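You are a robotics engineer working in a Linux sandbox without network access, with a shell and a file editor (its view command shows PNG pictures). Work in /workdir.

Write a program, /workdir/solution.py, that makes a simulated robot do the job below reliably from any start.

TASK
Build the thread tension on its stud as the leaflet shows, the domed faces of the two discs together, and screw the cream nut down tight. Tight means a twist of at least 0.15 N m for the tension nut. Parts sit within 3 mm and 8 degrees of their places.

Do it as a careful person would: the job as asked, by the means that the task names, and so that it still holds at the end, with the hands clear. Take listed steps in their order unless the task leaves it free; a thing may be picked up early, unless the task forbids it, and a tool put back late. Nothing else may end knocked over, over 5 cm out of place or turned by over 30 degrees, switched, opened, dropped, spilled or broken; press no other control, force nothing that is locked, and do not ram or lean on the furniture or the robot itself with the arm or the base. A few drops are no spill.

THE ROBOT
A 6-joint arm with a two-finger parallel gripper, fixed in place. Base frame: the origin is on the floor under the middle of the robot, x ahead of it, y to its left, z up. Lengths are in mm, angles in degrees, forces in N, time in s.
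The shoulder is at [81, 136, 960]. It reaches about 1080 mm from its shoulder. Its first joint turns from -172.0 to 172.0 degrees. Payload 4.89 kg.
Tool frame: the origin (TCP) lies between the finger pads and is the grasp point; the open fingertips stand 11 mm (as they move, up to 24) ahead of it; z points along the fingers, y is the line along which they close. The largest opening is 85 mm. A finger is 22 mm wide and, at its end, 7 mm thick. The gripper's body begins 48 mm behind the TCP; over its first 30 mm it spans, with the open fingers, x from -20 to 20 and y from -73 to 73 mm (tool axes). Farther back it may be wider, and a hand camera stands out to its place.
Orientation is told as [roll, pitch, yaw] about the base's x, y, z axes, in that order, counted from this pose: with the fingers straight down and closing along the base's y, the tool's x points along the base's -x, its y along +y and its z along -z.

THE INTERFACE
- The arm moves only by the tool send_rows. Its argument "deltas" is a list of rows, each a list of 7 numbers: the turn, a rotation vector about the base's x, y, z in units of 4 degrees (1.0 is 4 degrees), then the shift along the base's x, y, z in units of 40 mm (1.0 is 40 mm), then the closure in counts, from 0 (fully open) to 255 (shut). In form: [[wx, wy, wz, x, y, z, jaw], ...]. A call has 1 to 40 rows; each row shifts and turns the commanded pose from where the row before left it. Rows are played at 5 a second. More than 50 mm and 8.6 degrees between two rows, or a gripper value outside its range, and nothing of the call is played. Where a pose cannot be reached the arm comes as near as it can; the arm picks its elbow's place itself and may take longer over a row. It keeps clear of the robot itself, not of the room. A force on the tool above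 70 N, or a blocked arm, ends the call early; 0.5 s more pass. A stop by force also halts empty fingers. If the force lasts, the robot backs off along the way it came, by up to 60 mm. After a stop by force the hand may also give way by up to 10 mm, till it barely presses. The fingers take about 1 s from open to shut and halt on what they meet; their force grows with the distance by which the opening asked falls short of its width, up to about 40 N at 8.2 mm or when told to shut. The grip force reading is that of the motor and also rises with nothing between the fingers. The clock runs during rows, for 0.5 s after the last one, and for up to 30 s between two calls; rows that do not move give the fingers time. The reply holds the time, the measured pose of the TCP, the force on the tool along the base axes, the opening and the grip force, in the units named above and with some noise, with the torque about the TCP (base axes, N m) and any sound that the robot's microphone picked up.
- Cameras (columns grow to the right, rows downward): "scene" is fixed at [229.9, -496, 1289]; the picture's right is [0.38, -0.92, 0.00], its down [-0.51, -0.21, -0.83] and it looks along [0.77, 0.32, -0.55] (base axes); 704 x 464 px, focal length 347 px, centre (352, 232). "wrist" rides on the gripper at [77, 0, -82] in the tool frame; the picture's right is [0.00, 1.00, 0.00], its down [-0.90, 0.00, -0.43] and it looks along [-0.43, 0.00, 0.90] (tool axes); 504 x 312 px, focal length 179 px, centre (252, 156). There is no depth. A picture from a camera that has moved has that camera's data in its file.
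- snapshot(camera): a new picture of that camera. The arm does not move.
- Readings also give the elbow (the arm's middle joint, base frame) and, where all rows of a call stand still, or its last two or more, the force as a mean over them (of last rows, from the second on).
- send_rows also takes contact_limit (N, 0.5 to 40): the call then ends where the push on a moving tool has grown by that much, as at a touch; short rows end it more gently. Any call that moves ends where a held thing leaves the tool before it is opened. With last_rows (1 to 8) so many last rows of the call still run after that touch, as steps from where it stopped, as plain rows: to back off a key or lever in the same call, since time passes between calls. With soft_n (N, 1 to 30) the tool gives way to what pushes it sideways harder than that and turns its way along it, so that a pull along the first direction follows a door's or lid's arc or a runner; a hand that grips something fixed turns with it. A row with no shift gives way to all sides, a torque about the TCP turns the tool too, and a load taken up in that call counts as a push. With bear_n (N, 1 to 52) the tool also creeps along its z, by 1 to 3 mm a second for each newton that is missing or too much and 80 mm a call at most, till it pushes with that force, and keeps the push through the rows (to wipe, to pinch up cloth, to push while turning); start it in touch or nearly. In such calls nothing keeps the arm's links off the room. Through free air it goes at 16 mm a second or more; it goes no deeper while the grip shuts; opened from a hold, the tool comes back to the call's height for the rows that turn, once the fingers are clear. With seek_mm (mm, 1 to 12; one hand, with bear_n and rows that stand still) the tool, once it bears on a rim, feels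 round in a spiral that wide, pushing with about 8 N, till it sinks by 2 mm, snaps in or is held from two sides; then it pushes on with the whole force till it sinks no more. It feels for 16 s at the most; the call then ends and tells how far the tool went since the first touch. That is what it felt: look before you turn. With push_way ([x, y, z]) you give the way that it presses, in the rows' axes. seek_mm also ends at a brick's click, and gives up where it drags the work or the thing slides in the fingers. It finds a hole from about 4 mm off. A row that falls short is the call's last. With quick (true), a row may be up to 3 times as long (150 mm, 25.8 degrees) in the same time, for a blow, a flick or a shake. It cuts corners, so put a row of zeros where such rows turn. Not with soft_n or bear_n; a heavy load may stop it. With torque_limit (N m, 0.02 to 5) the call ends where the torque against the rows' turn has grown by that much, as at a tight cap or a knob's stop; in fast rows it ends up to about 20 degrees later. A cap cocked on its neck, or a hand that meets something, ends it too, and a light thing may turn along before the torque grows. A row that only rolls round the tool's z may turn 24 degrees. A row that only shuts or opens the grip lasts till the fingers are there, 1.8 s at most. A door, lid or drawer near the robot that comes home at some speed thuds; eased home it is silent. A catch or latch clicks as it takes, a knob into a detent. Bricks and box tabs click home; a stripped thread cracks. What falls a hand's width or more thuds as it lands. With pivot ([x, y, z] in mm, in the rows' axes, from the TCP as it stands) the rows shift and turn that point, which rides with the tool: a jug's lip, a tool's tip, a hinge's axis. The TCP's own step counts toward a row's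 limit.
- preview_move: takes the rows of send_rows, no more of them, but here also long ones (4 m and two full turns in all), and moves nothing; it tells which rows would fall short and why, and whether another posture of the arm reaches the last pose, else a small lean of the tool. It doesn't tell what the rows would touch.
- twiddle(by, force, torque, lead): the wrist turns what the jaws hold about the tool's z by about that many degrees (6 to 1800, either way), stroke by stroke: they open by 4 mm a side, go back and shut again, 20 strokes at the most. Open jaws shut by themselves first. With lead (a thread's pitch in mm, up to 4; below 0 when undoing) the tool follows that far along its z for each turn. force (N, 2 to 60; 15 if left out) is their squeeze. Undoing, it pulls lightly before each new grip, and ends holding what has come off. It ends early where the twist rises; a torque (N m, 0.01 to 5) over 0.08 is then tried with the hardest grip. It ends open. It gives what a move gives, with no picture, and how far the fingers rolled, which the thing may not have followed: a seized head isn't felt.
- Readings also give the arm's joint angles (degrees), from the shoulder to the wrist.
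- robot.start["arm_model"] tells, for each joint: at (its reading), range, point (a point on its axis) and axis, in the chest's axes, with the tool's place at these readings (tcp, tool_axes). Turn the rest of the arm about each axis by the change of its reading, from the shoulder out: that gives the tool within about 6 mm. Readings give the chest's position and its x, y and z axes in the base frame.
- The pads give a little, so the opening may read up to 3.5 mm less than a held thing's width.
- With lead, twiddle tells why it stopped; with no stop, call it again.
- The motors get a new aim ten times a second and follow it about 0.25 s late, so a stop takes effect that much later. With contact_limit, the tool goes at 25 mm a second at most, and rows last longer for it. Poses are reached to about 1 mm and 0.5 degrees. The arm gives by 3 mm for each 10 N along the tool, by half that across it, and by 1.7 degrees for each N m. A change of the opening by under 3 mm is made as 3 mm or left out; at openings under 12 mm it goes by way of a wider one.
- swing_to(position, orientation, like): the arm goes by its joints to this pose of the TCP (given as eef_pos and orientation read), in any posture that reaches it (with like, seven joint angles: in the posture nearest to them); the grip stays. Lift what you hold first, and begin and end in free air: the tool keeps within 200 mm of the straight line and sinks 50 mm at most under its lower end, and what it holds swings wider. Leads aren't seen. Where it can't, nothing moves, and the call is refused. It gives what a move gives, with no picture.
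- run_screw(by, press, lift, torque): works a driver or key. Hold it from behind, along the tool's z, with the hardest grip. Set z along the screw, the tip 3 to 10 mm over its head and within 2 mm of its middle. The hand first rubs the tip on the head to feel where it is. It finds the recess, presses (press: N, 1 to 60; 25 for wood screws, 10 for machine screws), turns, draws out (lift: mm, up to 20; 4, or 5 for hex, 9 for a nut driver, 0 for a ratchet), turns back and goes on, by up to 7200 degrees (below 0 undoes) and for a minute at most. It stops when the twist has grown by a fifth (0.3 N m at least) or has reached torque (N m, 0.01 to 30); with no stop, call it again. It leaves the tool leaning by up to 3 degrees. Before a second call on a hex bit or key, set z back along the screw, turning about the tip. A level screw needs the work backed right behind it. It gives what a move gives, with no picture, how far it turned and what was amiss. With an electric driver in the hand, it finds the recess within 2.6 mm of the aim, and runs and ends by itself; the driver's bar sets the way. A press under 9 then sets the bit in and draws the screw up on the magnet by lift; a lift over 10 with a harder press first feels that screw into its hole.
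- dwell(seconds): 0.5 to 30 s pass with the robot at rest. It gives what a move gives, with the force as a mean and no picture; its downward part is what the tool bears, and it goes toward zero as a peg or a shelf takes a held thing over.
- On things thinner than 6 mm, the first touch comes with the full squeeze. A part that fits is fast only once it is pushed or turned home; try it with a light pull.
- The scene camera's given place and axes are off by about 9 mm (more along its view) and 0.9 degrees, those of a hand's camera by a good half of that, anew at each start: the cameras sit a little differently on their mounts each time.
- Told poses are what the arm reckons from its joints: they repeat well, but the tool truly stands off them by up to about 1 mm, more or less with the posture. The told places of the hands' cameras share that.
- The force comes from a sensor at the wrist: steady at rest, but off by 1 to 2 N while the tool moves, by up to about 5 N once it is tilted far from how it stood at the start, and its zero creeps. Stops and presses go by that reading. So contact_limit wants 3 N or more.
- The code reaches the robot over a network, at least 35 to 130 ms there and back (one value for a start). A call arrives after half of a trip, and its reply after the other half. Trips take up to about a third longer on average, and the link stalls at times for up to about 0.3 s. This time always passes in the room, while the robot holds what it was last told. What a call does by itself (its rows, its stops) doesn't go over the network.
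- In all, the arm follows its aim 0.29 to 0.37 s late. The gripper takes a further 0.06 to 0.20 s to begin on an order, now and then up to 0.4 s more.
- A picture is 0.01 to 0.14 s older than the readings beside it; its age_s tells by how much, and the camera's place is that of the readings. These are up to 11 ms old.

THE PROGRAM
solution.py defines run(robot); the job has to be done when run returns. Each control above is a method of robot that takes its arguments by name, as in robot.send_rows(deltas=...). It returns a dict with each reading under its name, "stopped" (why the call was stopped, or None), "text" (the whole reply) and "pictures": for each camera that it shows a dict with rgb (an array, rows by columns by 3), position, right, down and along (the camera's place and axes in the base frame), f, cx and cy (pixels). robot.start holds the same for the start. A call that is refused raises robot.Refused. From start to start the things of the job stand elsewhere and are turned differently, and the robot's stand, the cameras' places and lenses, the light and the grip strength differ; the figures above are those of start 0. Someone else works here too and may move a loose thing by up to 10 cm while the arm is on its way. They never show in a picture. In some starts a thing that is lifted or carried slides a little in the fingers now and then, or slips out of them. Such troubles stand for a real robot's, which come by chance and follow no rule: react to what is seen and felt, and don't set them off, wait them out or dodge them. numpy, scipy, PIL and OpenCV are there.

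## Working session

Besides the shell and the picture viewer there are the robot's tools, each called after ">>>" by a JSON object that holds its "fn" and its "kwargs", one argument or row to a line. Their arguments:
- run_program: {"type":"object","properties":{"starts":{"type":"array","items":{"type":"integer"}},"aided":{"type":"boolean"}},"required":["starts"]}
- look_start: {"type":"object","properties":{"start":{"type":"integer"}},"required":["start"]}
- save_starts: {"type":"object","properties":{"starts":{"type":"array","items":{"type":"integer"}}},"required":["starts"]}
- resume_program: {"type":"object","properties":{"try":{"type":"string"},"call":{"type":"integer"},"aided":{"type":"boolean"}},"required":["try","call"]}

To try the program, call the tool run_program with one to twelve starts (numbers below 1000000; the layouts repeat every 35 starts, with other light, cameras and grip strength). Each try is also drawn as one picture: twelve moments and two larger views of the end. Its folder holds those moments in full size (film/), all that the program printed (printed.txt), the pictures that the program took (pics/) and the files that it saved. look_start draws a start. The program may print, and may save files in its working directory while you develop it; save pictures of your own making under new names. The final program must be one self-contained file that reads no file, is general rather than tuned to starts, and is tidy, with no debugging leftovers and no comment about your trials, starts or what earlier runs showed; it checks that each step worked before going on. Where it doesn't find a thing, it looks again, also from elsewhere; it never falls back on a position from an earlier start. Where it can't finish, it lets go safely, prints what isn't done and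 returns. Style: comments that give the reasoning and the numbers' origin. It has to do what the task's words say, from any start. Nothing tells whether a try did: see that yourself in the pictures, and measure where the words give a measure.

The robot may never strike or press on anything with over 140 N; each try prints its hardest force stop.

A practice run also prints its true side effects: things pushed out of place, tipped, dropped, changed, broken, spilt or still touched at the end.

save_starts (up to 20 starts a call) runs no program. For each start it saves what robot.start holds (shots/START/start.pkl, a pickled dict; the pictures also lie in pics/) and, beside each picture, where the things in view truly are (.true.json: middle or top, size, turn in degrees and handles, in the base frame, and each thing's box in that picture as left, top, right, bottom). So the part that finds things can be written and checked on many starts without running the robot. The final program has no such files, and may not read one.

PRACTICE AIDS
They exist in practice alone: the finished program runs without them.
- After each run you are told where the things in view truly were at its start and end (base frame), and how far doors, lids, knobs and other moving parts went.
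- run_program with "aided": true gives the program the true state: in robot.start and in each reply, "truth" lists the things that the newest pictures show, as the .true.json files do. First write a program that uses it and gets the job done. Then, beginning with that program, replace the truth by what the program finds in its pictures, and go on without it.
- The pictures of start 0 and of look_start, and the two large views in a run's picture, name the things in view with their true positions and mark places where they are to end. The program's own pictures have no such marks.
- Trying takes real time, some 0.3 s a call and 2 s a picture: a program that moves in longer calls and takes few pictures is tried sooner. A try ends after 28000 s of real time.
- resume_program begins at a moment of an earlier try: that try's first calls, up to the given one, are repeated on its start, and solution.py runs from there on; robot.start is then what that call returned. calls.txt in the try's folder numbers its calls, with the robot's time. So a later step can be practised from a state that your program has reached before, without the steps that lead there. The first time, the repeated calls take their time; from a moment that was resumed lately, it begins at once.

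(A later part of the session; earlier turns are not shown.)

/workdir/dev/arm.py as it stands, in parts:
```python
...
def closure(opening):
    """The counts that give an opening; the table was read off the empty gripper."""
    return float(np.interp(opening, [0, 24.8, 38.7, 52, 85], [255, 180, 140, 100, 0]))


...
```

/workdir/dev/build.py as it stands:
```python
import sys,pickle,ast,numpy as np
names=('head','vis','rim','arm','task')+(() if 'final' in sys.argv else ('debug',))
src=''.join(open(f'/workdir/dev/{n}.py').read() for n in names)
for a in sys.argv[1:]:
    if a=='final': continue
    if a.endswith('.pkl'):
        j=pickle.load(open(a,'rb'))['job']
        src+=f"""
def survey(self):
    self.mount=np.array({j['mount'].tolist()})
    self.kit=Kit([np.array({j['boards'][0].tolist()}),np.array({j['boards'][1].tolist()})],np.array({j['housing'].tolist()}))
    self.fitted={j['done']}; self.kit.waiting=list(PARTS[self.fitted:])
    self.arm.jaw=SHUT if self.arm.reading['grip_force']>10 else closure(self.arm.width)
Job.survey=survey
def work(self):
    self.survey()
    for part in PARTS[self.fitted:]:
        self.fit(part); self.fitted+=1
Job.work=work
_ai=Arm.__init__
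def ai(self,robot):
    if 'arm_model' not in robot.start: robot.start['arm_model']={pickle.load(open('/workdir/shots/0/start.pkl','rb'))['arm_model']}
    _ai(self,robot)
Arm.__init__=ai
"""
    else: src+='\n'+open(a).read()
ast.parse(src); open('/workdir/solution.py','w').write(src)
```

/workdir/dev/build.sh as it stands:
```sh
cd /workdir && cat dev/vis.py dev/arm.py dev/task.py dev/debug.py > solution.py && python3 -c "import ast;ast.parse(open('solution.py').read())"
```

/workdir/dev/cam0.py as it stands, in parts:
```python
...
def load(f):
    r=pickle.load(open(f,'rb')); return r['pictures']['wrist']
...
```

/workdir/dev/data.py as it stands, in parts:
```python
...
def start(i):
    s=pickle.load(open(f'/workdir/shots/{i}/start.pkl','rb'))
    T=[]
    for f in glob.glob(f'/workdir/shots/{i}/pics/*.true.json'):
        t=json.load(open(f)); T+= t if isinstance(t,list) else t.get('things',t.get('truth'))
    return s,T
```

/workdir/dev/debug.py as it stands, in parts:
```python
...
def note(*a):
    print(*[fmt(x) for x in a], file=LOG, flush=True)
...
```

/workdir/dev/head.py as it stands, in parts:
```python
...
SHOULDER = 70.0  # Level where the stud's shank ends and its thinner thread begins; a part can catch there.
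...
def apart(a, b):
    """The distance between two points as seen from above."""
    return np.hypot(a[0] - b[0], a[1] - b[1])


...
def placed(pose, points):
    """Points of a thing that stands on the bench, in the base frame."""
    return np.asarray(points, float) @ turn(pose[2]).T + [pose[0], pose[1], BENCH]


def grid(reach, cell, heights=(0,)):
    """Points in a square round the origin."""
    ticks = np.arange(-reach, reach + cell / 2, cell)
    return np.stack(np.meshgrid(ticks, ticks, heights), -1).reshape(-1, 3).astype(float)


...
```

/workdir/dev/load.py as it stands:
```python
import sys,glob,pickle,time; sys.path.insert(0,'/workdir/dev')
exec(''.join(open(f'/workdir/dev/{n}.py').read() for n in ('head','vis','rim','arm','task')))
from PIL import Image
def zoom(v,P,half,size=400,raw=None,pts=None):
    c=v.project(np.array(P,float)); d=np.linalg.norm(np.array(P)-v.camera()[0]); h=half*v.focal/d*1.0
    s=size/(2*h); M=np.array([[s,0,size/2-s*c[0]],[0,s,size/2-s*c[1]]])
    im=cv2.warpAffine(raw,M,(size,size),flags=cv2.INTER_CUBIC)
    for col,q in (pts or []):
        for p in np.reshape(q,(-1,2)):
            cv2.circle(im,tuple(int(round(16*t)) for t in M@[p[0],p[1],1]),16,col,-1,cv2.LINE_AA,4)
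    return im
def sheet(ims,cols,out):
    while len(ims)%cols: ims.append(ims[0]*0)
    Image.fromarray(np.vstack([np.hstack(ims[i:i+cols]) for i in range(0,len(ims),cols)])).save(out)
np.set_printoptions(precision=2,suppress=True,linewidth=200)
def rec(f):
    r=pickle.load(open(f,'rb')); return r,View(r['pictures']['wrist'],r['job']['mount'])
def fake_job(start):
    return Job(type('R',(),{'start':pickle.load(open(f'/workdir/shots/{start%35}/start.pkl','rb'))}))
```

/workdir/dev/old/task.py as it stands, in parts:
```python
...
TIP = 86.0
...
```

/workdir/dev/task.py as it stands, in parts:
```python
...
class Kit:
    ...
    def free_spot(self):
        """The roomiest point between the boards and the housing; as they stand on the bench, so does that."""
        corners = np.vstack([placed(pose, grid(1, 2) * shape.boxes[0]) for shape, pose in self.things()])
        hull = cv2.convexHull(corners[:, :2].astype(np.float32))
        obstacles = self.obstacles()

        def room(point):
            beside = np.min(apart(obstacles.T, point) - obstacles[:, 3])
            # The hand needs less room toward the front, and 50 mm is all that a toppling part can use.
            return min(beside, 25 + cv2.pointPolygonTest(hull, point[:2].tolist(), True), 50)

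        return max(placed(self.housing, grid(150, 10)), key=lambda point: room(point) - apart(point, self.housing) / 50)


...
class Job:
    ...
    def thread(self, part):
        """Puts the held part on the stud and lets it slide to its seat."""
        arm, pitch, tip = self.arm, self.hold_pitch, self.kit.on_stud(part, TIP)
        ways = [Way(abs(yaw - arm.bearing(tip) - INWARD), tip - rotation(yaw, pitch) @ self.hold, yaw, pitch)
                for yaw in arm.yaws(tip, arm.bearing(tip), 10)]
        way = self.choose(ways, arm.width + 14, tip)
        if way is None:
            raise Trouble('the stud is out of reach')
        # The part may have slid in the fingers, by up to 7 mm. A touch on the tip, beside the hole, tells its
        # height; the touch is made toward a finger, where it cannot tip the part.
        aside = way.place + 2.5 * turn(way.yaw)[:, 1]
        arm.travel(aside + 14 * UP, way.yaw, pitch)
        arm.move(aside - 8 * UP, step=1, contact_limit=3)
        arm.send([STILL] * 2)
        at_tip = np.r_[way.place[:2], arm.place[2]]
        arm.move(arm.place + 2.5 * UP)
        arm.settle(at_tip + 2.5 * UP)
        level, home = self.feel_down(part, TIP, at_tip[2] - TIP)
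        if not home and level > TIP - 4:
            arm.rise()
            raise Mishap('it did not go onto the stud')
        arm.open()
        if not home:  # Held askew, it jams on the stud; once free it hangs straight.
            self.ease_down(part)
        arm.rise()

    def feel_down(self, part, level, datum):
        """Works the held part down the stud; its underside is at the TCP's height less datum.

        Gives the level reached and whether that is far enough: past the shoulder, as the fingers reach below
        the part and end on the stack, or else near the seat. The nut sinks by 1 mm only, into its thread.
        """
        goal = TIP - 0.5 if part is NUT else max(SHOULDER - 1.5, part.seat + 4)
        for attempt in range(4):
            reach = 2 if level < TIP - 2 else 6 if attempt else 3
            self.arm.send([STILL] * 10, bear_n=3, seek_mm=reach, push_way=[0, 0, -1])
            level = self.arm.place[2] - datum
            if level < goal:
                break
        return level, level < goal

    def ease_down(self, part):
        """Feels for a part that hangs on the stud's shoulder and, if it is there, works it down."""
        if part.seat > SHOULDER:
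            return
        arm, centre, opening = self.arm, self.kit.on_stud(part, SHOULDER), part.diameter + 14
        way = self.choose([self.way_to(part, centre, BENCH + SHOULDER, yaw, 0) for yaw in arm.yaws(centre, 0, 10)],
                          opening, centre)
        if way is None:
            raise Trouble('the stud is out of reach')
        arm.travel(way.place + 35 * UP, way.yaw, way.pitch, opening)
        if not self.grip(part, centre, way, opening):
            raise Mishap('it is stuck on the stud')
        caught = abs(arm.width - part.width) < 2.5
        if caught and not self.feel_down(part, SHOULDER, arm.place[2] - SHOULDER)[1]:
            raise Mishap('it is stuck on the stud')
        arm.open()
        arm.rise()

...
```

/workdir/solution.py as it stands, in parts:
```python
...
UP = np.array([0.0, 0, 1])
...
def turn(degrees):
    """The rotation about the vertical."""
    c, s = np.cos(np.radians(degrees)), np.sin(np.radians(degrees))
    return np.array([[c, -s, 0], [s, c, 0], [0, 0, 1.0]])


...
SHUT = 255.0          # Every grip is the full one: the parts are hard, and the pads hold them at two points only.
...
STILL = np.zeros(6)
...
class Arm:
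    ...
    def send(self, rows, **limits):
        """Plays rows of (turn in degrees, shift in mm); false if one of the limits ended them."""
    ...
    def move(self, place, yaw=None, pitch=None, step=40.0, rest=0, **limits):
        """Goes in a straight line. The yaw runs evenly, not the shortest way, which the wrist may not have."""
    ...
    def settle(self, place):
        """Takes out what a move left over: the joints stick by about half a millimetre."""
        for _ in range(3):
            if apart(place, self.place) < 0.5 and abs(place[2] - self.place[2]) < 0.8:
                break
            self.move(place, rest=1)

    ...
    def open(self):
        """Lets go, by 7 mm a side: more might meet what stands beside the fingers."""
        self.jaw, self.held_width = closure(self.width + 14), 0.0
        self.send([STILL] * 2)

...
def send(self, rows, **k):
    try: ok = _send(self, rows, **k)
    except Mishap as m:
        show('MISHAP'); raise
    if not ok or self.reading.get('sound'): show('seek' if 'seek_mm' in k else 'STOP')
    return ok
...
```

>>> {"fn": "run_program", "kwargs": {
  "starts": [68,44],
  "aided": true
}}

```text
start 68: the program ran to its end; ended at 323 s after 177 calls; force stops 0; side effects: none; picture: runs/021_start68/film.png
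truly, at the start (base frame, mm): check spring barrel middle [311.0, 578.0, 770.0], turned -99.0 degrees; tension nut middle [368.0, 838.0, 770.0], turned -70.0 degrees; blue plug middle [449.0, 235.0, 747.0], turned -90.0 degrees; yellow plug middle [457.0, 285.0, 748.0], turned -90.0 degrees; yellow plug middle [457.0, 395.0, 748.0], turned -90.0 degrees; yellow lead middle [324.0, 340.0, 743.0]
truly, at the end (base frame, mm): tension disc middle [388.0, 720.0, 793.0], turned -39.0 degrees; tension nut middle [388.0, 720.0, 831.0], turned -81.0 degrees; peg board middle [345.0, 601.0, 754.0], turned -99.0 degrees; leaflet middle [575.0, 819.0, 873.0], turned -93.0 degrees; peg board middle [330.0, 855.0, 754.0], turned -71.0 degrees; thumb nut middle [348.0, 1051.0, 770.0], turned -90.0 degrees; yellow plug middle [457.0, 395.0, 748.0], turned -90.0 degrees; ram middle [438.0, 1077.0, 794.0], turned -90.0 degrees; return spring middle [348.0, 1107.0, 789.0], turned -90.0 degrees; yellow lead middle [324.0, 340.0, 743.0]; edge fence middle [523.0, 1100.0, 753.0], turned -90.0 degrees; pivot pin middle [438.0, 1135.0, 769.0], turned -90.0 degrees
All eight parts are on the stud and the nut is tight.

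start 44: the program ran to its end; ended at 336 s after 188 calls; force stops 0; side effects: none; picture: runs/021_start44/film.png
truly, at the start (base frame, mm): check spring barrel middle [537.0, -307.0, 770.0], turned 169.0 degrees; felt washer middle [914.0, -428.0, 766.0], turned -178.0 degrees; tension disc middle [525.0, -365.0, 766.0], turned 169.0 degrees; tension disc middle [912.0, -368.0, 766.0], turned -178.0 degrees; release washer middle [592.0, -317.0, 766.0], turned 169.0 degrees; tension nut middle [859.0, -431.0, 770.0], turned -178.0 degrees; blue plug middle [235.0, -499.0, 747.0], turned 180.0 degrees; yellow plug middle [285.0, -507.0, 748.0], turned -180.0 degrees; yellow lead middle [340.0, -374.0, 743.0]; yellow plug middle [395.0, -507.0, 748.0], turned 180.0 degrees
truly, at the end (base frame, mm): tension disc middle [720.0, -438.0, 793.0], turned -173.0 degrees; tension nut middle [720.0, -438.0, 831.0], turned -169.0 degrees; leaflet middle [720.0, -622.0, 873.0], turned -179.0 degrees; peg board middle [886.0, -399.0, 754.0], turned -177.0 degrees; peg board middle [559.0, -341.0, 754.0], turned 169.0 degrees; thumb nut middle [1051.0, -398.0, 770.0], turned 180.0 degrees; yellow plug middle [395.0, -507.0, 748.0], turned 180.0 degrees; ram middle [1077.0, -488.0, 794.0], turned -180.0 degrees; return spring middle [1107.0, -398.0, 789.0], turned 180.0 degrees; yellow lead middle [340.0, -374.0, 743.0]; edge fence middle [1100.0, -573.0, 753.0], turned 180.0 degrees; pivot pin middle [1135.0, -488.0, 769.0], turned 180.0 degrees
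All eight parts are on the stud and the nut is tight.
```

```bash
cd /workdir; for s in 68 44; do echo == $s; grep survey runs/021_start$s/log.txt; tail -13 runs/021_start$s/log.txt | cut -c1-170; done; echo; for d in 019_start6 019_start8 019_start23; do echo $d; grep -B3 "feel_down tension_nut" runs/$d/log.txt | cut -c1-130; done
```

```text
== 68
survey ([344.96 602.19 261.31 329.82 855.32 289.48 387.48 720.79 90.01], [0.76 0.95 0.84]) [-2.14 -6.08 -2.42 -0.01 0.02 0.29]
fit stop_washer -> None
choose -> (0.60, [365.6 837.51 781.03], 217.48, 30.00)
likeness tension_nut 0.86 [0.5 0.25 0. ]
  > shut 293.90 (365.70, 837.90, 781.00) (0.10, 30.00, -142.60) F (-0.63, -0.55, -0.45) w 24.00 23.70  
grip tension_nut [367.69 839.05 770. ] (0.60, [365.85 837.64 781.03], 217.48, 30.00) 39 False -> True
take tension_nut -> True
choose -> (0.00, [385.46 719.69 843. ], 215.57, 30.00)
  > STOP 303.80 (386.70, 718.80, 843.20) (-0.30, 29.90, -144.40) F (-3.40, 1.10, -0.80) w 24.30 23.90 stopped in row 16: the force on the tool changed by as much as was a
  > seek 318.50 (386.50, 718.90, 841.80) (-0.30, 30.20, -144.50) F (0.99, 0.05, 1.81) w 24.90 24.00 stopped in row 10: it sank and bears again, or is held from two sides;
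feel_down tension_nut 86.00 757.20 -> (84.60, True)
likeness tension_nut 0.73 [1.75 1. 0. ]
sees_on_stud tension_nut -> True truth 022_sees_on_stud (([388. 720. 831.], 0))
fit tension_nut -> None
== 44
survey ([ 560.37 -342.68 168.83 886.97 -399.97 182.56 721.63 -438.69 0.02], [0.59 0.9 0.82]) [-7.42 -1.01 3.01 -0.21 -0.41 0.17]
fit stop_washer -> None
choose -> (2.78, [ 859.53 -429.01 781.03], 110.56, 30.00)
likeness tension_nut 0.90 [ 0.25 -0.5 0. ]
  > shut 314.80 (859.90, -430.10, 781.20) (0.40, 29.90, 110.70) F (-0.20, -1.15, 0.24) w 24.00 21.40  
grip tension_nut [ 860.47 -431.44 770. ] (2.78, [ 859.65 -429.26 781.03], 110.56, 30.00) 39 False -> True
take tension_nut -> True
choose -> (0.00, [ 720.85 -437.43 843.2 ], 116.46, 30.00)
  > STOP 324.20 (719.90, -437.90, 842.00) (0.00, 29.90, 116.60) F (1.10, 0.30, -4.20) w 24.00 21.60 stopped in row 16: the force on the tool changed by as much as was ask
  > seek 332.50 (719.60, -437.90, 842.20) (-0.10, 30.00, 116.60) F (-1.88, -0.36, 1.67) w 24.00 22.30 stopped in row 10: it sank and bears again, or is held from two side
feel_down tension_nut 86.00 757.80 -> (84.40, True)
likeness tension_nut 0.62 [ 0.75 -1.25 0. ]
sees_on_stud tension_nut -> True truth 022_sees_on_stud (([ 720. -438. 831.], 0))
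fit tension_nut -> None

019_start6
choose -> (0.00, [436.95 718.36 843.3 ], 212.26, 30.00)
  > STOP 310.70 (438.20, 716.90, 843.10) (-0.10, 30.30, -147.80) F (0.20, 0.70, 1.10) w 24.40 24.10 stopped in row 17: the force o
  > seek 319.10 (436.50, 718.80, 841.90) (-0.10, 30.30, -147.90) F (-1.55, 1.23, 2.80) w 24.40 23.70 stopped in row 10: it sank an
feel_down tension_nut 86.00 757.10 -> (84.80, True)
019_start8
choose -> (0.00, [386.27 668.12 842.69], 213.93, 30.00)
  > STOP 300.10 (388.10, 666.80, 842.80) (-0.10, 30.00, -145.90) F (2.00, -0.90, 0.40) w 24.70 22.90 stopped in row 17: the force 
  > seek 318.50 (385.90, 669.00, 841.60) (-0.40, 30.10, -146.60) F (1.10, -0.02, 2.56) w 24.70 23.30 stopped in row 10: it sank an
feel_down tension_nut 86.00 756.80 -> (84.80, True)
019_start23
choose -> (0.00, [386.22 669.16 843.6 ], 213.89, 30.00)
  > STOP 296.40 (388.30, 667.50, 843.60) (0.40, 30.10, -145.80) F (-0.50, -0.30, 1.30) w 24.40 30.50 stopped in row 18: the force 
  > seek 304.80 (385.90, 669.30, 841.90) (0.30, 29.80, -146.30) F (-2.04, -1.33, 2.70) w 24.10 31.00 stopped in row 10: it sank an
feel_down tension_nut 86.00 757.60 -> (84.30, True)
```

```bash
cd /workdir && sed -n 160,262p runs/020_start68/calls.txt | awk '{printf "%s:%s%s ", $1,$2,substr($4,1,4)}'; echo; echo; sed -n 150,250p runs/020_start44/calls.txt | awk '{printf "%s:%s%s ", $1,$2,substr($4,1,4)}'
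```

```text
160:306.6send 161:307.8send 162:307.9snap 163:309.3send 164:310.9send 165:310.9snap 166:312.8send 167:314.4send 168:316.3send 169:318.1send 170:319.5send 171:321.0send 172:322.4send 173:326.4send 174:327.5send 175:328.5send 176:329.7send 177:330.8send 178:332.0send 179:336.0send 180:339.7send 181:343.7send 182:347.0send 183:348.1send 184:349.6send 185:351.3send 186:354.1send 187:355.5send 188:357.0send 189:358.7send 190:360.2send 191:360.3snap 192:361.5send 193:363.5send 194:363.6snap 195:365.5send 196:367.0send 197:367.1snap 198:368.3send 199:370.2send 200:370.3snap 201:372.7send 202:372.8snap 203:375.2send 204:375.3snap 205:378.2send 206:378.3snap 207:380.1send 208:380.2snap 209:385.0send 210:385.0snap 211:388.8send 212:388.9snap 213:393.1send 214:393.2snap 215:395.8send 216:397.3send 217:399.2send 218:400.7send 219:402.7send 220:404.5send 221:406.1send 222:407.2send 223:408.6send 224:412.5send 225:413.7send 226:414.6send 227:415.8send 228:421.8send 229:439.1send 230:442.9send 231:446.1send 232:447.2send 233:448.5send 234:450.2send 235:452.9send 236:454.5send 237:456.1send 238:457.7send 239:459.3send 240:459.4snap 241:460.6send 242:462.5send 243:462.8snap 244:464.8send 245:466.3send 246:466.4snap 247:467.6send 248:469.6send 249:469.7snap 250:472.1send 251:472.1snap 252:474.5send 253:474.6snap 254:477.6send 255:477.7snap 256:479.5send 257:479.5snap 258:484.3send 259:484.4snap 260:488.1send 261:488.2snap 262:492.2send 

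150:265.3send 151:266.3send 152:267.4send 153:269.4send 154:270.8send 155:271.9send 156:271.9snap 157:273.6send 158:275.1send 159:275.1snap 160:276.8send 161:278.2send 162:280.1send 163:281.7send 164:282.9send 165:284.5send 166:285.7send 167:290.0send 168:291.0send 169:291.8send 170:292.9send 171:299.7send 172:301.2send 173:302.2send 174:302.2snap 175:303.9send 176:305.3send 177:305.4snap 178:307.1send 179:308.5send 180:309.5send 181:310.6send 182:312.4send 183:314.1send 184:315.3send 185:316.9send 186:318.1send 187:322.0send 188:323.0send 189:323.9send 190:324.9send 191:328.9send 192:338.0send 193:349.6send 194:356.7send 195:357.7send 196:359.0send 197:360.7send 198:363.3send 199:364.8send 200:366.2send 201:367.7send 202:369.1send 203:369.1snap 204:370.2send 205:372.1send 206:372.1snap 207:373.9send 208:375.3send 209:375.3snap 210:376.4send 211:378.4send 212:378.5snap 213:380.8send 214:380.8snap 215:383.1send 216:383.1snap 217:386.0send 218:386.0snap 219:387.9send 220:387.9snap 221:394.7send 222:394.7snap 223:398.4send 224:398.4snap 225:402.3send 226:402.3snap 227:404.7send 228:406.2send 229:407.8send 230:409.2send 231:410.3send 232:412.1send 233:413.8send 234:415.2send 235:416.5send 236:417.7send 237:421.3send 238:422.4send 239:423.2send 240:424.2send 241:425.3send 242:440.8send 243:442.2send 244:443.1send 245:443.1snap 246:447.8send 247:449.1send 248:450.9send 249:452.0send 250:453.0send 
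```

```bash
cd /workdir && cat > dev/x4.py <<'EOF'
def run(robot):
    robot.start.setdefault('arm_model', MODEL)
    arm = Arm(robot); arm.jaw = SHUT
    def tell(tag):
        r = robot.snapshot(camera='wrist')
        t = [(t['centre'], t['tilt']) for t in r.get('truth') or [] if t['name'] == 'tension nut']
        l = arm.reading
        print(tag, l['time'], l['eef_pos'], 'F', l.get('mean force', l['force']), 'w', l['gripper_width'], t, (l.get('stopped') or '')[:100])
    tell('start')
    aside = arm.place - 14 * UP
    place = aside - 2.5 * turn(arm.yaw)[:, 1]
    arm.move(aside - 8 * UP, step=1, contact_limit=3); tell('touch')
    arm.send([STILL] * 2); tell('still')
    at_tip = np.r_[place[:2], arm.place[2]]
    arm.move(arm.place + 2.5 * UP)
    arm.settle(at_tip + 2.5 * UP); tell('over')
    for reach in (3, 6, 6):
        arm.send([STILL] * 10, bear_n=3, seek_mm=reach, push_way=[0, 0, -1]); tell('seek')
        print('   ', arm.reading['text'][:420].replace('\n', ' | '))
EOF
python3 - <<'EOF'
import pickle
m=pickle.load(open('/workdir/shots/0/start.pkl','rb'))['arm_model']
src=''.join(open(f'/workdir/dev/{n}.py').read() for n in ('head','arm'))+f'\nMODEL={m}\n'+open('/workdir/dev/x4.py').read()
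open('/workdir/solution.py','w').write(src)
EOF
```

```text
(no output)
```

>>> {"fn": "resume_program", "kwargs": {
  "try": "020_start68",
  "call": 172,
  "aided": true
}}

```text
start 68: the program ran to its end; ended at 357 s after 14 calls; force stops 0; side effects: tension nut is still touched; picture: runs/022_start68/film.png
truly, at the start (base frame, mm): check spring barrel middle [311.0, 578.0, 770.0], turned -99.0 degrees; tension nut middle [368.0, 838.0, 770.0], turned -70.0 degrees; blue plug middle [449.0, 235.0, 747.0], turned -90.0 degrees; yellow plug middle [457.0, 285.0, 748.0], turned -90.0 degrees; yellow plug middle [457.0, 395.0, 748.0], turned -90.0 degrees; yellow lead middle [324.0, 340.0, 743.0]
truly, at the end (base frame, mm): tension disc middle [388.0, 720.0, 793.0], turned -36.0 degrees; tension nut middle [388.0, 720.0, 831.0], turned -71.0 degrees; peg board middle [345.0, 601.0, 754.0], turned -99.0 degrees; peg board middle [330.0, 855.0, 754.0], turned -70.0 degrees; leaflet middle [575.0, 819.0, 873.0], turned -93.0 degrees; yellow plug middle [457.0, 395.0, 748.0], turned -90.0 degrees; yellow lead middle [324.0, 340.0, 743.0]; pin rack middle [438.0, 1135.0, 758.0], turned -90.0 degrees; peg board middle [348.0, 1135.0, 754.0], turned -90.0 degrees; yellow plug middle [457.0, 285.0, 748.0], turned -90.0 degrees
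start 322.4 [387.2, 717.5, 857.2] F [0.08, 0.27, -0.49] w 24.0 [([389.0, 718.0, 846.0], 1)] 
touch 326.5 [387.2, 717.6, 843.1] F [-0.4, -0.3, -0.2] w 24.0 [([389.0, 718.0, 832.0], 1)] stopped in row 17: the force on the tool changed by as much as was asked; the commanded pose now lie
still 327.8 [387.2, 717.6, 843.1] F [-0.25, -0.35, -0.3] w 24.0 [([389.0, 718.0, 832.0], 1)] 
over 330.0 [385.6, 719.3, 846.0] F [-0.3, 0.1, -0.9] w 24.0 [([388.0, 720.0, 835.0], 1)] 
seek 340.8 [385.8, 719.1, 842.0] F [-0.77, 0.43, 2.2] w 24.0 [([388.0, 720.0, 831.0], 0)] stopped in row 10: it sank and bears again, or is held from two sides; the commanded pose is now the
    time: 340.8 | eef_pos: [385.8, 719.1, 842.0] | orientation: [0.3, 30.0, -144.3] | force: [0.6, -1.0, 0.7] | mean force: [-0.77, 0.43, 2.2] | moment: [0.05, -0.1, -0.06] | gripper_width: 24.0 | grip_force: 24.0 | joint angles: [59.5, 43.8, 0.0, 88.0, 159.6, 101.9, -159.1] | elbow: [202.9, 257.1, 1267.0] | joints allow a turn about the tool's z of: [330.0, -10.0] | the tool went since the first touch: [0.0, 0.0, 0.0] | chest position: [-0.0, 
seek 344.1 [385.8, 719.1, 842.1] F [-0.49, -0.67, 2.66] w 24.0 [([388.0, 720.0, 831.0], 0)] stopped in row 10: it sank and bears again, or is held from two sides; the commanded pose is now the
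    time: 344.1 | eef_pos: [385.8, 719.1, 842.1] | orientation: [0.3, 30.0, -144.2] | force: [-0.4, 1.0, 0.2] | mean force: [-0.49, -0.67, 2.66] | moment: [0.02, -0.17, -0.05] | gripper_width: 24.0 | grip_force: 23.6 | joint angles: [59.5, 43.8, 0.0, 88.1, 159.6, 101.9, -159.2] | elbow: [202.9, 257.1, 1267.0] | joints allow a turn about the tool's z of: [330.0, -10.0] | the tool went since the first touch: [0.0, 0.0, 0.0] | chest position: [-0.
seek 356.8 [385.9, 719.6, 842.1] F [-0.63, 1.08, 2.06] w 24.0 [([388.0, 720.0, 831.0], 0)] stopped in row 10: it sank and bears again, or is held from two sides; the commanded pose is now the
    time: 356.8 | eef_pos: [385.9, 719.6, 842.1] | orientation: [0.5, 29.7, -145.7] | force: [0.2, -0.4, 0.2] | mean force: [-0.63, 1.08, 2.06] | moment: [-0.01, -0.02, 0.0] | gripper_width: 24.0 | grip_force: 23.7 | joint angles: [59.8, 44.0, 0.0, 87.4, 158.5, 102.8, -157.5] | elbow: [202.9, 258.9, 1265.9] | joints allow a turn about the tool's z of: [330.0, -10.0] | the tool went since the first touch: [0.1, 0.5, 0.0] | chest position: [-0.0,
```

```bash
cd /workdir && cat runs/0*/log.txt | grep -o "stopped in row [0-9]*: .*" | sed 's/stopped in row [0-9]*: //' | cut -c1-70 | sort | uniq -c | sort -rn | head; sed -n 1,30p runs/017_start12/log.txt | cut -c1-200
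```

```text
    297 it sank and bears again, or is held from two sides; the commanded pose
    286 the force on the tool changed by as much as was asked; the commanded p
      2 the held thing left the tool; the commanded pose is now the measured o
survey [299.7  577.19 255.3  378.58 839.33 275.93 388.39 720.25  90.04] [0.87 0.04 0.95 0.93 0.71 0.94 0.96 0.96 0.99 0.99 0.9  0.74 0.92 0.89 0.9 ] [-4.7  -5.04 -2.48 -0.05 -0.31 -0.28]
pre check spring barrel 149.36 [ 0.25  0.25 -4.  ] 0.98 0.04 [263.58 557.72 768.  ]
  > grip 33.1 [262.0, 556.6, 781.4] [0.3, 30.3, -140.6] F [-1.23, 0.89, 2.26] w 20.8 35.5  
  truth 08_over [389.0, 718.0, 846.0] tilt 0 off(level frame) [ 0.91 -0.09 -0.09] w 20.8
  > STOP 43.7 [388.4, 717.7, 843.1] [0.0, 30.1, -144.6] F [-0.8, 0.4, 1.9] w 20.8 35.1 stopped in row 18: the force on the tool changed by as much as was asked; the commanded pose now lies on the row'
  > touch 43.7 [388.4, 717.7, 843.1] [0.0, 30.1, -144.6] F [-0.8, 0.4, 1.9] w 20.8 35.1 stopped in row 18: the force on the tool changed by as much as was asked; the commanded pose now lies on the row
  > still 44.9 [388.4, 717.7, 843.1] [0.0, 30.1, -144.6] F [-1.02, 0.32, 1.89] w 20.8 34.9  
touch at [ 1.67 -1.41 -0.31]
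  > seek 58.7 [387.7, 718.8, 797.3] [0.0, 30.1, -144.5] F [-0.96, 0.35, 2.46] w 20.8 35.0 stopped in row 10: it sank and bears again, or is held from two sides; the commanded pose is now the measured 
level 40.2 44 [ 0.97 -0.31]
  truth 09_after [388.0, 720.0, 777.0] tilt 0 off(level frame) [  1.03  -0.78 -89.19] w 35.6
pre felt washer 135.59 [ 0.5  -0.25 -2.  ] 0.81 0.17 [405.53 870.28 766.  ]
  > grip 72.4 [403.6, 869.7, 780.2] [0.4, 30.4, -155.9] F [-1.35, -0.06, 1.47] w 26.4 35.0  
  truth 11_over [387.0, 717.0, 847.0] tilt 0 off(level frame) [ 3.38 -0.83  4.92] w 26.4
  > touch 83.2 [388.3, 717.7, 836.9] [-0.2, 29.8, -144.7] F [-0.7, 0.5, 3.1] w 26.4 34.3  
  > still 84.3 [388.3, 717.7, 836.9] [-0.2, 29.8, -144.7] F [-0.79, 0.74, 3.61] w 26.4 34.6  
touch at [ 1.8  -1.66 -5.32]
  > seek 96.9 [389.3, 719.9, 820.8] [0.1, 30.2, -144.5] F [-1.02, 0.26, 3.7] w 26.4 35.0 stopped in row 10: it sank and bears again, or is held from two sides; the commanded pose is now the measured o
level 69.9 50 [2.8  0.54]
  > seek 104.5 [389.9, 720.3, 797.1] [0.1, 30.2, -144.5] F [-1.14, 0.33, 3.4] w 26.4 34.8 stopped in row 10: it sank and bears again, or is held from two sides; the commanded pose is now the measured 
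level 46.2 50 [3.4  0.94]
  truth 12_after [388.0, 720.0, 785.0] tilt 0 off(level frame) [  3.84  -1.25 -71.49] w 41.2
pre lower tension disc 155.05 [ 0.  0. -2.] 0.81 0.02 [321.62 542.5  766.  ]
  > grip 116.2 [319.5, 541.2, 780.2] [-0.1, 29.9, -140.8] F [-0.39, 0.41, 2.87] w 26.4 34.5  
  truth 14_over [387.0, 717.0, 845.0] tilt 2 off(level frame) [ 3.01 -0.74  2.19] w 26.4
  > STOP 127.1 [387.7, 717.1, 839.9] [0.1, 30.1, -144.6] F [-1.9, 0.4, 2.2] w 26.4 34.7 stopped in row 20: the force on the tool changed by as much as was asked; the commanded pose now lies on the row
  > touch 127.1 [387.7, 717.1, 839.9] [0.1, 30.1, -144.6] F [-1.9, 0.4, 2.2] w 26.4 34.7 stopped in row 20: the force on the tool changed by as much as was asked; the commanded pose now lies on the ro
  > still 128.2 [387.8, 717.2, 839.9] [0.1, 30.1, -144.6] F [-1.71, 0.52, 2.16] w 26.4 34.6  
touch at [ 1.64 -1.9  -2.3 ]
  > seek 137.6 [387.2, 719.7, 824.1] [0.1, 30.1, -144.6] F [-0.61, 0.39, 3.24] w 26.4 34.7 stopped in row 10: it sank and bears again, or is held from two sides; the commanded pose is now the measured
```

```bash
cd /workdir && cat > dev/x4.py <<'EOF'
def run(robot):
    robot.start.setdefault('arm_model', MODEL)
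    arm = Arm(robot); arm.jaw = SHUT
    def tell(tag, snap=True):
        t = ''
        if snap:
            r = robot.snapshot(camera='wrist')
            t = [(t['centre'], t['tilt']) for t in r.get('truth') or [] if t['name'] == 'tension nut']
        l = arm.reading
        print(tag, l['time'], l['eef_pos'], 'F', l.get('mean force', l['force']), 'w', l['gripper_width'], t, (l.get('stopped') or '')[18:80], l.get('the tool went since the first touch',''))
    home = np.array([385.8, 719.2, 843.1]); yaw = arm.yaw
    for off, ang, reach in ((5, 90, 1), (5, 270, 1), (4, 0, 1), (4, 180, 1), (2.5, 90, 1), (2.5, 0, 1), (2.5, 270, 1), (1.5, 180, 1), (0, 0, 3)):
        p = home + turn(yaw + ang) @ [off, 0, 0]
        arm.move(arm.place + 4 * UP)
        arm.move(p + 6 * UP, yaw, 30, rest=1)
        arm.move(p - 6 * UP, step=1, contact_limit=3)
        z1 = arm.place[2]
        arm.send([STILL] * 2); z2 = arm.place[2]
        arm.send([STILL] * 6, bear_n=3, push_way=[0, 0, -1]); z3 = arm.place[2]
        print('off', off, ang, 'touch', z1, z2, 'bear', z3, arm.reading.get('mean force'))
        arm.send([STILL] * 10, bear_n=3, seek_mm=reach, push_way=[0, 0, -1]); tell('   seek')
    arm.move(arm.place + 10 * UP)
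EOF
cat > dev/probe.py <<'EOF'
import pickle,sys
m=pickle.load(open('/workdir/shots/0/start.pkl','rb'))['arm_model']
src=''.join(open(f'/workdir/dev/{n}.py').read() for n in ('head','arm'))+f'\nMODEL={m}\n'+open(sys.argv[1]).read()
open('/workdir/solution.py','w').write(src)
EOF
python3 dev/probe.py dev/x4.py
```

```text
(no output)
```

>>> {"fn": "resume_program", "kwargs": {
  "try": "020_start68",
  "call": 172,
  "aided": true
}}

```text
start 68: the program ran to its end; ended at 506 s after 64 calls; force stops 0; side effects: tension nut is still touched; picture: runs/023_start68/film.png
truly, at the start (base frame, mm): check spring barrel middle [311.0, 578.0, 770.0], turned -99.0 degrees; tension nut middle [368.0, 838.0, 770.0], turned -70.0 degrees; blue plug middle [449.0, 235.0, 747.0], turned -90.0 degrees; yellow plug middle [457.0, 285.0, 748.0], turned -90.0 degrees; yellow plug middle [457.0, 395.0, 748.0], turned -90.0 degrees; yellow lead middle [324.0, 340.0, 743.0]
truly, at the end (base frame, mm): tension disc middle [388.0, 720.0, 793.0], turned -36.0 degrees; stop washer middle [388.0, 721.0, 817.0], turned -54.0 degrees; tension nut middle [388.0, 720.0, 841.0], turned -72.0 degrees; peg board middle [345.0, 601.0, 754.0], turned -99.0 degrees; peg board middle [330.0, 855.0, 754.0], turned -70.0 degrees; leaflet middle [575.0, 819.0, 873.0], turned -93.0 degrees; thumb nut middle [348.0, 1051.0, 770.0], turned -90.0 degrees; yellow plug middle [457.0, 395.0, 748.0], turned -90.0 degrees; yellow lead middle [324.0, 340.0, 743.0]; pin rack middle [438.0, 1135.0, 758.0], turned -90.0 degrees; peg board middle [348.0, 1135.0, 754.0], turned -90.0 degrees
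off 5 90 touch 843.0 843.0 bear 843.0 [-2.03, 0.44, 2.97]
   seek 346.9 [386.4, 715.9, 843.0] F [-0.8, 0.85, 2.44] w 24.0 [([388.0, 717.0, 832.0], 0)]  [-1.6, 0.5, 0.0]
off 5 270 touch 843.8 843.9 bear 843.4 [0.2, -0.39, 2.63]
   seek 371.6 [383.3, 721.3, 843.2] F [0.74, -1.0, 2.42] w 24.0 [([385.0, 722.0, 832.0], 1)]  [0.3, -2.1, -0.5]
off 4 0 touch 843.1 843.1 bear 843.1 [-0.55, -0.6, 2.73]
   seek 396.6 [382.7, 717.8, 843.0] F [0.04, -0.19, 2.44] w 24.0 [([385.0, 719.0, 832.0], 0)]  [0.2, 0.5, 0.0]
off 4 180 touch 843.2 843.2 bear 843.2 [-0.22, -0.26, 3.03]
   seek 421.7 [389.8, 721.8, 842.9] F [0.05, -0.16, 2.31] w 24.0 [([392.0, 723.0, 832.0], 0)]  [0.6, 0.4, 0.0]
off 2.5 90 touch 843.0 843.0 bear 843.0 [0.19, -1.35, 3.0]
   seek 440.8 [386.2, 719.0, 841.7] F [0.03, -0.53, 2.06] w 24.0 [([388.0, 720.0, 831.0], 0)]  it sank and bears again, or is held from two sides; the comma [-2.0, 1.7, -1.5]
off 2.5 0 touch 843.1 843.1 bear 843.0 [-0.16, -1.17, 2.9]
   seek 464.7 [385.3, 718.1, 842.1] F [0.59, -0.75, 2.1] w 24.0 [([388.0, 720.0, 831.0], 0)]  it sank and bears again, or is held from two sides; the comma [1.4, 0.6, -1.0]
off 2.5 270 touch 843.4 843.4 bear 843.4 [-0.38, -0.71, 2.78]
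   seek 483.3 [385.6, 718.7, 841.8] F [0.29, -0.59, 2.29] w 24.3 [([388.0, 720.0, 831.0], 0)]  it sank and bears again, or is held from two sides; the comma [1.7, -2.4, -1.6]
off 1.5 180 touch 841.8 842.7 bear 841.9 [-1.38, -2.35, 2.46]
   seek 493.8 [386.1, 719.1, 841.9] F [-0.61, -0.61, 1.96] w 24.3 [([388.0, 720.0, 831.0], 0)]  it sank and bears again, or is held from two sides; the comma [-0.5, -0.7, 0.0]
off 0 0 touch 842.2 842.2 bear 842.1 [0.08, 0.11, 2.78]
   seek 504.7 [386.3, 718.9, 842.1] F [0.49, 1.17, 2.6] w 24.3 [([388.0, 720.0, 831.0], 0)]  it sank and bears again, or is held from two sides; the comma [0.0, 0.1, 0.0]
```

```bash
cd /workdir && python3 - <<'EOF'
import re
p='dev/task.py'; s=open(p).read()
s=s.replace("""        aside = way.place + 2.5 * turn(way.yaw)[:, 1]""","""        aside = way.place + 3.5 * turn(way.yaw)[:, 1]""")
s=s.replace("""        # The part may have slid in the fingers, by up to 7 mm. A touch on the tip, beside the hole, tells its
        # height; the touch is made toward a finger, where it cannot tip the part.""",
"""        # The part may have slid in the fingers. A touch on the tip tells its height: beside the hole, which draws
        # it in from 1.5 mm off, and toward a finger, where the push cannot tip it.""")
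s=s.replace("""        if not home and level > TIP - 4:""","""        if not home and (part is NUT or level > TIP - 4):""")
old=s[s.index("    def feel_down("):s.index("    def ease_down(")]
new='''    def feel_down(self, part, level, datum):
        """Works the held part down the stud; its underside is at the TCP's height less datum.

        Gives the level reached and whether that is far enough: past the shoulder, as the fingers reach below
        the part and end on the stack, or else near the seat. The nut sinks by 1 mm only, which is too little to
        go by; but once in its thread it is held from the sides.
        """
        for attempt in range(4):
            reach = 2 if level < TIP - 2 else 6 if attempt else 3
            self.arm.send([STILL] * 10, bear_n=3, seek_mm=reach, push_way=[0, 0, -1])
            level = self.arm.place[2] - datum
            if part is NUT:
                home = 'held from two sides' in (self.arm.reading['stopped'] or '')
            else:
                home = level < max(SHOULDER - 1.5, part.seat + 4)
            if home:
                break
        return level, home

'''
s=s.replace(old,new)
s=s.replace("""        return max(placed(self.housing, grid(150, 10)), key=lambda point: room(point) - apart(point, self.housing) / 50)""",
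"""        # The housing is bolted down 165 mm behind the bench's edge; 65 mm are left for a part that rolls.
        points = placed(self.housing, [point for point in grid(150, 10) if point[1] >= -100])
        return max(points, key=lambda point: room(point) - apart(point, self.housing) / 50)""")
open(p,'w').write(s)
EOF
cat dev/t19.py | head -40
cat > dev/x5.py <<'EOF'
_thread, _tighten = Job.thread, Job.tighten
DROPPED = set()
def thread(self, part):
    if part.name not in DROPPED:
        DROPPED.add(part.name)
        arm = self.arm
        rng = np.random.default_rng(int(abs(self.kit.housing[0] * 1000)) + len(DROPPED))
        tip = placed(self.kit.housing, [0, 0, TIP]); here = arm.place.copy()
        d = np.r_[(tip - here)[:2], 0]
        arm.move(here + rng.uniform(0.05, 0.75) * d, arm.yaw, rng.choice([30, 30, 55]))
        held, arm.held_width = arm.held_width, 0
        arm.jaw = closure(arm.width + 10)
        arm.move(arm.place + 20 * d / np.linalg.norm(d), step=10, rest=1)
        note('DROP', part, arm.place)
        arm.jaw, arm.held_width = SHUT, held
    _thread(self, part)
Job.thread = thread
EOF
python3 dev/build.py dev/x5.py
```

```text
exec(open('/workdir/dev/load.py').read())
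from multiprocessing import Pool
cv2.setNumThreads(1)
def one(d):
    R=[rec(f) for f in sorted(glob.glob(d+'/0[1-6]_*.pkl'))]
    views=[v for r,v in R[1:]]
    job=fake_job(int(d.split('start')[1]))
    sc,a,b=spot_kit(R[0][1],job.arm.pillar)
    k=job.kit=job.measure(views,a,b)
    if k is None: return d+' NONE'
    T={t['name']:t for r,_ in R for t in r['truth']}
    e=[apart(k.on_peg(p),T[p.name]['centre']) for p in PARTS if p.name in T]
    sp=k.free_spot(); ob=k.obstacles()
    s='%s err %.1f spot %s room %.0f front(boards) %s'%(d[5:],max(e),(turn(k.housing[2]).T@(sp-placed(k.housing,[0,0,0])))[:2],np.min(apart(ob.T,sp)-ob[:,3]),[int((turn(k.housing[2]).T@(placed(b,[0,0,0])-placed(k.housing,[0,0,0])))[1]) for b in k.boards])
    # is turning possible at the spot?
    c=sp+2*UP; p=UPPER_DISC
    w=job.choose([job.way_to(p,c,BENCH,y,-40,abs(wrapped(y+180-k.front))) for y in job.arm.yaws(c,0,10) if abs(wrapped(y+180-k.front))<100],38,c,2)
    s+=' pick '+('%.0f'%wrapped(w.yaw+180-k.front) if w else 'NONE')
    job.hold=lowest_corner(-40,26.4)
    ways=[]
    for near in job.arm.yaws(sp,k.front,10):
        axes=rotation(near,68); place=sp-axes@job.hold; place[2]=BENCH+1.5-(axes@lowest_corner(68,26.4))[2]
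        ways+=[Way(abs(wrapped(near-k.front))+10*up,place+up*UP,near,68) for up in (0,6,12,24)]
    w=job.choose(ways,40,sp)
    s+=' put '+('%.0f z%.0f cost %.0f'%(wrapped(w.yaw-k.front),w.place[2]-BENCH,w.cost) if w else 'NONE')
    return s
with Pool(2) as p:
    for l in p.imap(one,sorted(glob.glob('runs/01[478]*'))): print(l)
```

>>> {"fn": "run_program", "kwargs": {
  "starts": [0,5,9,15],
  "aided": true
}}

```text
start 0: the program ran to its end; ended at 520 s after 292 calls; force stops 0; side effects: none; picture: runs/024_start0/film.png
truly, at the start (base frame, mm): check spring barrel middle [595.0, -369.0, 770.0], turned -172.0 degrees; felt washer middle [902.0, -480.0, 766.0], turned 173.0 degrees; tension disc middle [604.0, -428.0, 766.0], turned -172.0 degrees; tension disc middle [910.0, -421.0, 766.0], turned 173.0 degrees; release washer middle [651.0, -360.0, 766.0], turned -172.0 degrees; cone spring middle [854.0, -414.0, 772.0], turned 173.0 degrees; stop washer middle [659.0, -420.0, 766.0], turned -172.0 degrees; tension nut middle [847.0, -474.0, 770.0], turned 173.0 degrees
truly, at the end (base frame, mm): check spring barrel middle [720.0, -488.0, 777.0], turned 57.0 degrees; felt washer middle [877.0, -577.0, 742.0], turned -147.0 degrees; tension disc middle [604.0, -428.0, 766.0], turned -172.0 degrees; tension disc middle [910.0, -421.0, 766.0], turned 173.0 degrees; cone spring middle [854.0, -414.0, 772.0], turned 173.0 degrees; stop washer middle [659.0, -420.0, 766.0], turned -172.0 degrees; tension nut middle [847.0, -473.0, 770.0], turned 173.0 degrees; leaflet middle [751.0, -680.0, 873.0], turned 177.0 degrees; peg board middle [878.0, -447.0, 754.0], turned 173.0 degrees; thumb nut middle [1051.0, -448.0,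 770.0], turned 180.0 degrees; edge fence middle [1100.0, -623.0, 753.0], turned 180.0 degrees; peg board middle [627.0, -394.0, 754.0], turned -172.0 degrees; return spring middle [1107.0, -448.0, 789.0], turned 180.0 degrees; pin rack middle [1135.0, -538.0, 758.0], turned -180.0 degrees; peg board middle [1135.0, -448.0, 754.0], turned -180.0 degrees; thumb nut middle [1163.0, -448.0, 770.0], turned 180.0 degrees
The check spring barrel: it slipped out of the fingers.
The felt washer: it slipped out of the fingers.
The felt washer: it could not be gripped.
The felt washer: it could not be gripped.
The felt washer: it could not be gripped.
The felt washer: it could not be gripped.
The felt washer: it could not be gripped.
Stopped: the felt washer could not be fitted in 6 tries. Not fitted: felt washer, disc with its dome up, disc with its dome down, release washer, cone spring, stop washer, tension nut.

start 5: the program ran to its end; ended at 856 s after 485 calls; force stops 0; side effects: none; picture: runs/024_start5/film.png
truly, at the start (base frame, mm): check spring barrel middle [320.0, 528.0, 770.0], turned -116.0 degrees; tension disc middle [374.0, 502.0, 766.0], turned -116.0 degrees; stop washer middle [399.0, 552.0, 766.0], turned -116.0 degrees; tension nut middle [340.0, 765.0, 770.0], turned -71.0 degrees; blue plug middle [448.0, 185.0, 747.0], turned -90.0 degrees; yellow plug middle [457.0, 235.0, 748.0], turned -90.0 degrees; yellow plug middle [457.0, 345.0, 748.0], turned -90.0 degrees; yellow lead middle [324.0, 290.0, 743.0]
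truly, at the end (base frame, mm): felt washer middle [388.0, 670.0, 785.0], turned 154.0 degrees; tension disc middle [279.0, 681.0, 742.0], turned -51.0 degrees; tension disc middle [265.0, 799.0, 766.0], turned -71.0 degrees; release washer middle [344.0, 579.0, 766.0], turned -80.0 degrees; cone spring middle [283.0, 746.0, 772.0], turned -71.0 degrees; tension nut middle [340.0, 765.0, 770.0], turned -71.0 degrees; peg board middle [303.0, 782.0, 754.0], turned -71.0 degrees; peg board middle [359.0, 540.0, 754.0], turned -116.0 degrees; leaflet middle [574.0, 661.0, 873.0], turned -93.0 degrees; thumb nut middle [348.0, 1001.0, 770.0], turned -90.0 degrees; ram middle [438.0, 1027.0, 794.0], turned -90.0 degrees; return spring middle [348.0, 1057.0, 789.0], turned -90.0 degrees; yellow plug middle [457.0, 345.0, 748.0], turned -90.0 degrees; yellow lead middle [324.0, 290.0, 743.0]; peg board middle [348.0, 1085.0, 754.0], turned -90.0 degrees
The check spring barrel: it slipped out of the fingers.
The felt washer: it slipped out of the fingers.
The disc with its dome up: it slipped out of the fingers.
The disc with its dome up: it could not be gripped.
The disc with its dome up: it could not be gripped.
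The disc with its dome up: it could not be gripped.
The disc with its dome up: it could not be gripped.
The disc with its dome up: it could not be gripped.
Stopped: the disc with its dome up could not be fitted in 6 tries. Not fitted: disc with its dome up, disc with its dome down, release washer, cone spring, stop washer, tension nut.

start 9: the program ran to its end; ended at 587 s after 341 calls; force stops 1, the hardest at 70 N; side effects: none; picture: runs/024_start9/film.png
truly, at the start (base frame, mm): check spring barrel middle [537.0, -307.0, 770.0], turned 169.0 degrees; tension disc middle [525.0, -365.0, 766.0], turned 169.0 degrees; tension nut middle [859.0, -431.0, 770.0], turned -178.0 degrees; blue plug middle [235.0, -499.0, 747.0], turned 180.0 degrees; yellow plug middle [285.0, -507.0, 748.0], turned -180.0 degrees; yellow lead middle [340.0, -374.0, 743.0]; yellow plug middle [395.0, -507.0, 748.0], turned 180.0 degrees
truly, at the end (base frame, mm): 
The check spring barrel: it slipped out of the fingers.
The felt washer: it slipped out of the fingers.
The disc with its dome up: it slipped out of the fingers.
The disc with its dome up: it could not be gripped.
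The disc with its dome up: stopped in row 1: the force on the tool passed its limit at 70 N (the readings are from after the stop); the commanded pose is now the measured one.
The disc with its dome up: it could not be gripped.
The disc with its dome up: it could not be gripped.
The disc with its dome up: it could not be gripped.
Stopped: the disc with its dome up could not be fitted in 6 tries. Not fitted: disc with its dome up, disc with its dome down, release washer, cone spring, stop washer, tension nut.

start 15: the program ran to its end; ended at 660 s after 381 calls; force stops 0; side effects: none; picture: runs/024_start15/film.png
truly, at the start (base frame, mm): check spring barrel middle [611.0, -313.0, 770.0], turned 146.0 degrees; felt washer middle [892.0, -381.0, 766.0], turned -153.0 degrees; tension disc middle [578.0, -363.0, 766.0], turned 146.0 degrees; tension disc middle [865.0, -328.0, 766.0], turned -153.0 degrees; release washer middle [658.0, -344.0, 766.0], turned 146.0 degrees; cone spring middle [815.0, -353.0, 772.0], turned -153.0 degrees; stop washer middle [624.0, -394.0, 766.0], turned 146.0 degrees; tension nut middle [842.0, -406.0, 770.0], turned -153.0 degrees; peg board middle [618.0, -353.0, 754.0], turned 146.0 degrees; yellow lead middle [340.0, -374.0, 743.0]; yellow plug middle [395.0, -507.0, 748.0], turned 180.0 degrees
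truly, at the end (base frame, mm): 
The check spring barrel: it slipped out of the fingers.
The check spring barrel: it is nowhere to be seen.
The felt washer: it slipped out of the fingers.
The disc with its dome up: it slipped out of the fingers.
The disc with its dome up: it is nowhere to be seen.
The disc with its dome up: it is nowhere to be seen.
The disc with its dome up: it could not be gripped.
The disc with its dome up: it is nowhere to be seen.
The disc with its dome up: it is nowhere to be seen.
Stopped: the disc with its dome up could not be fitted in 6 tries. Not fitted: disc with its dome up, disc with its dome down, release washer, cone spring, stop washer, tension nut.
```

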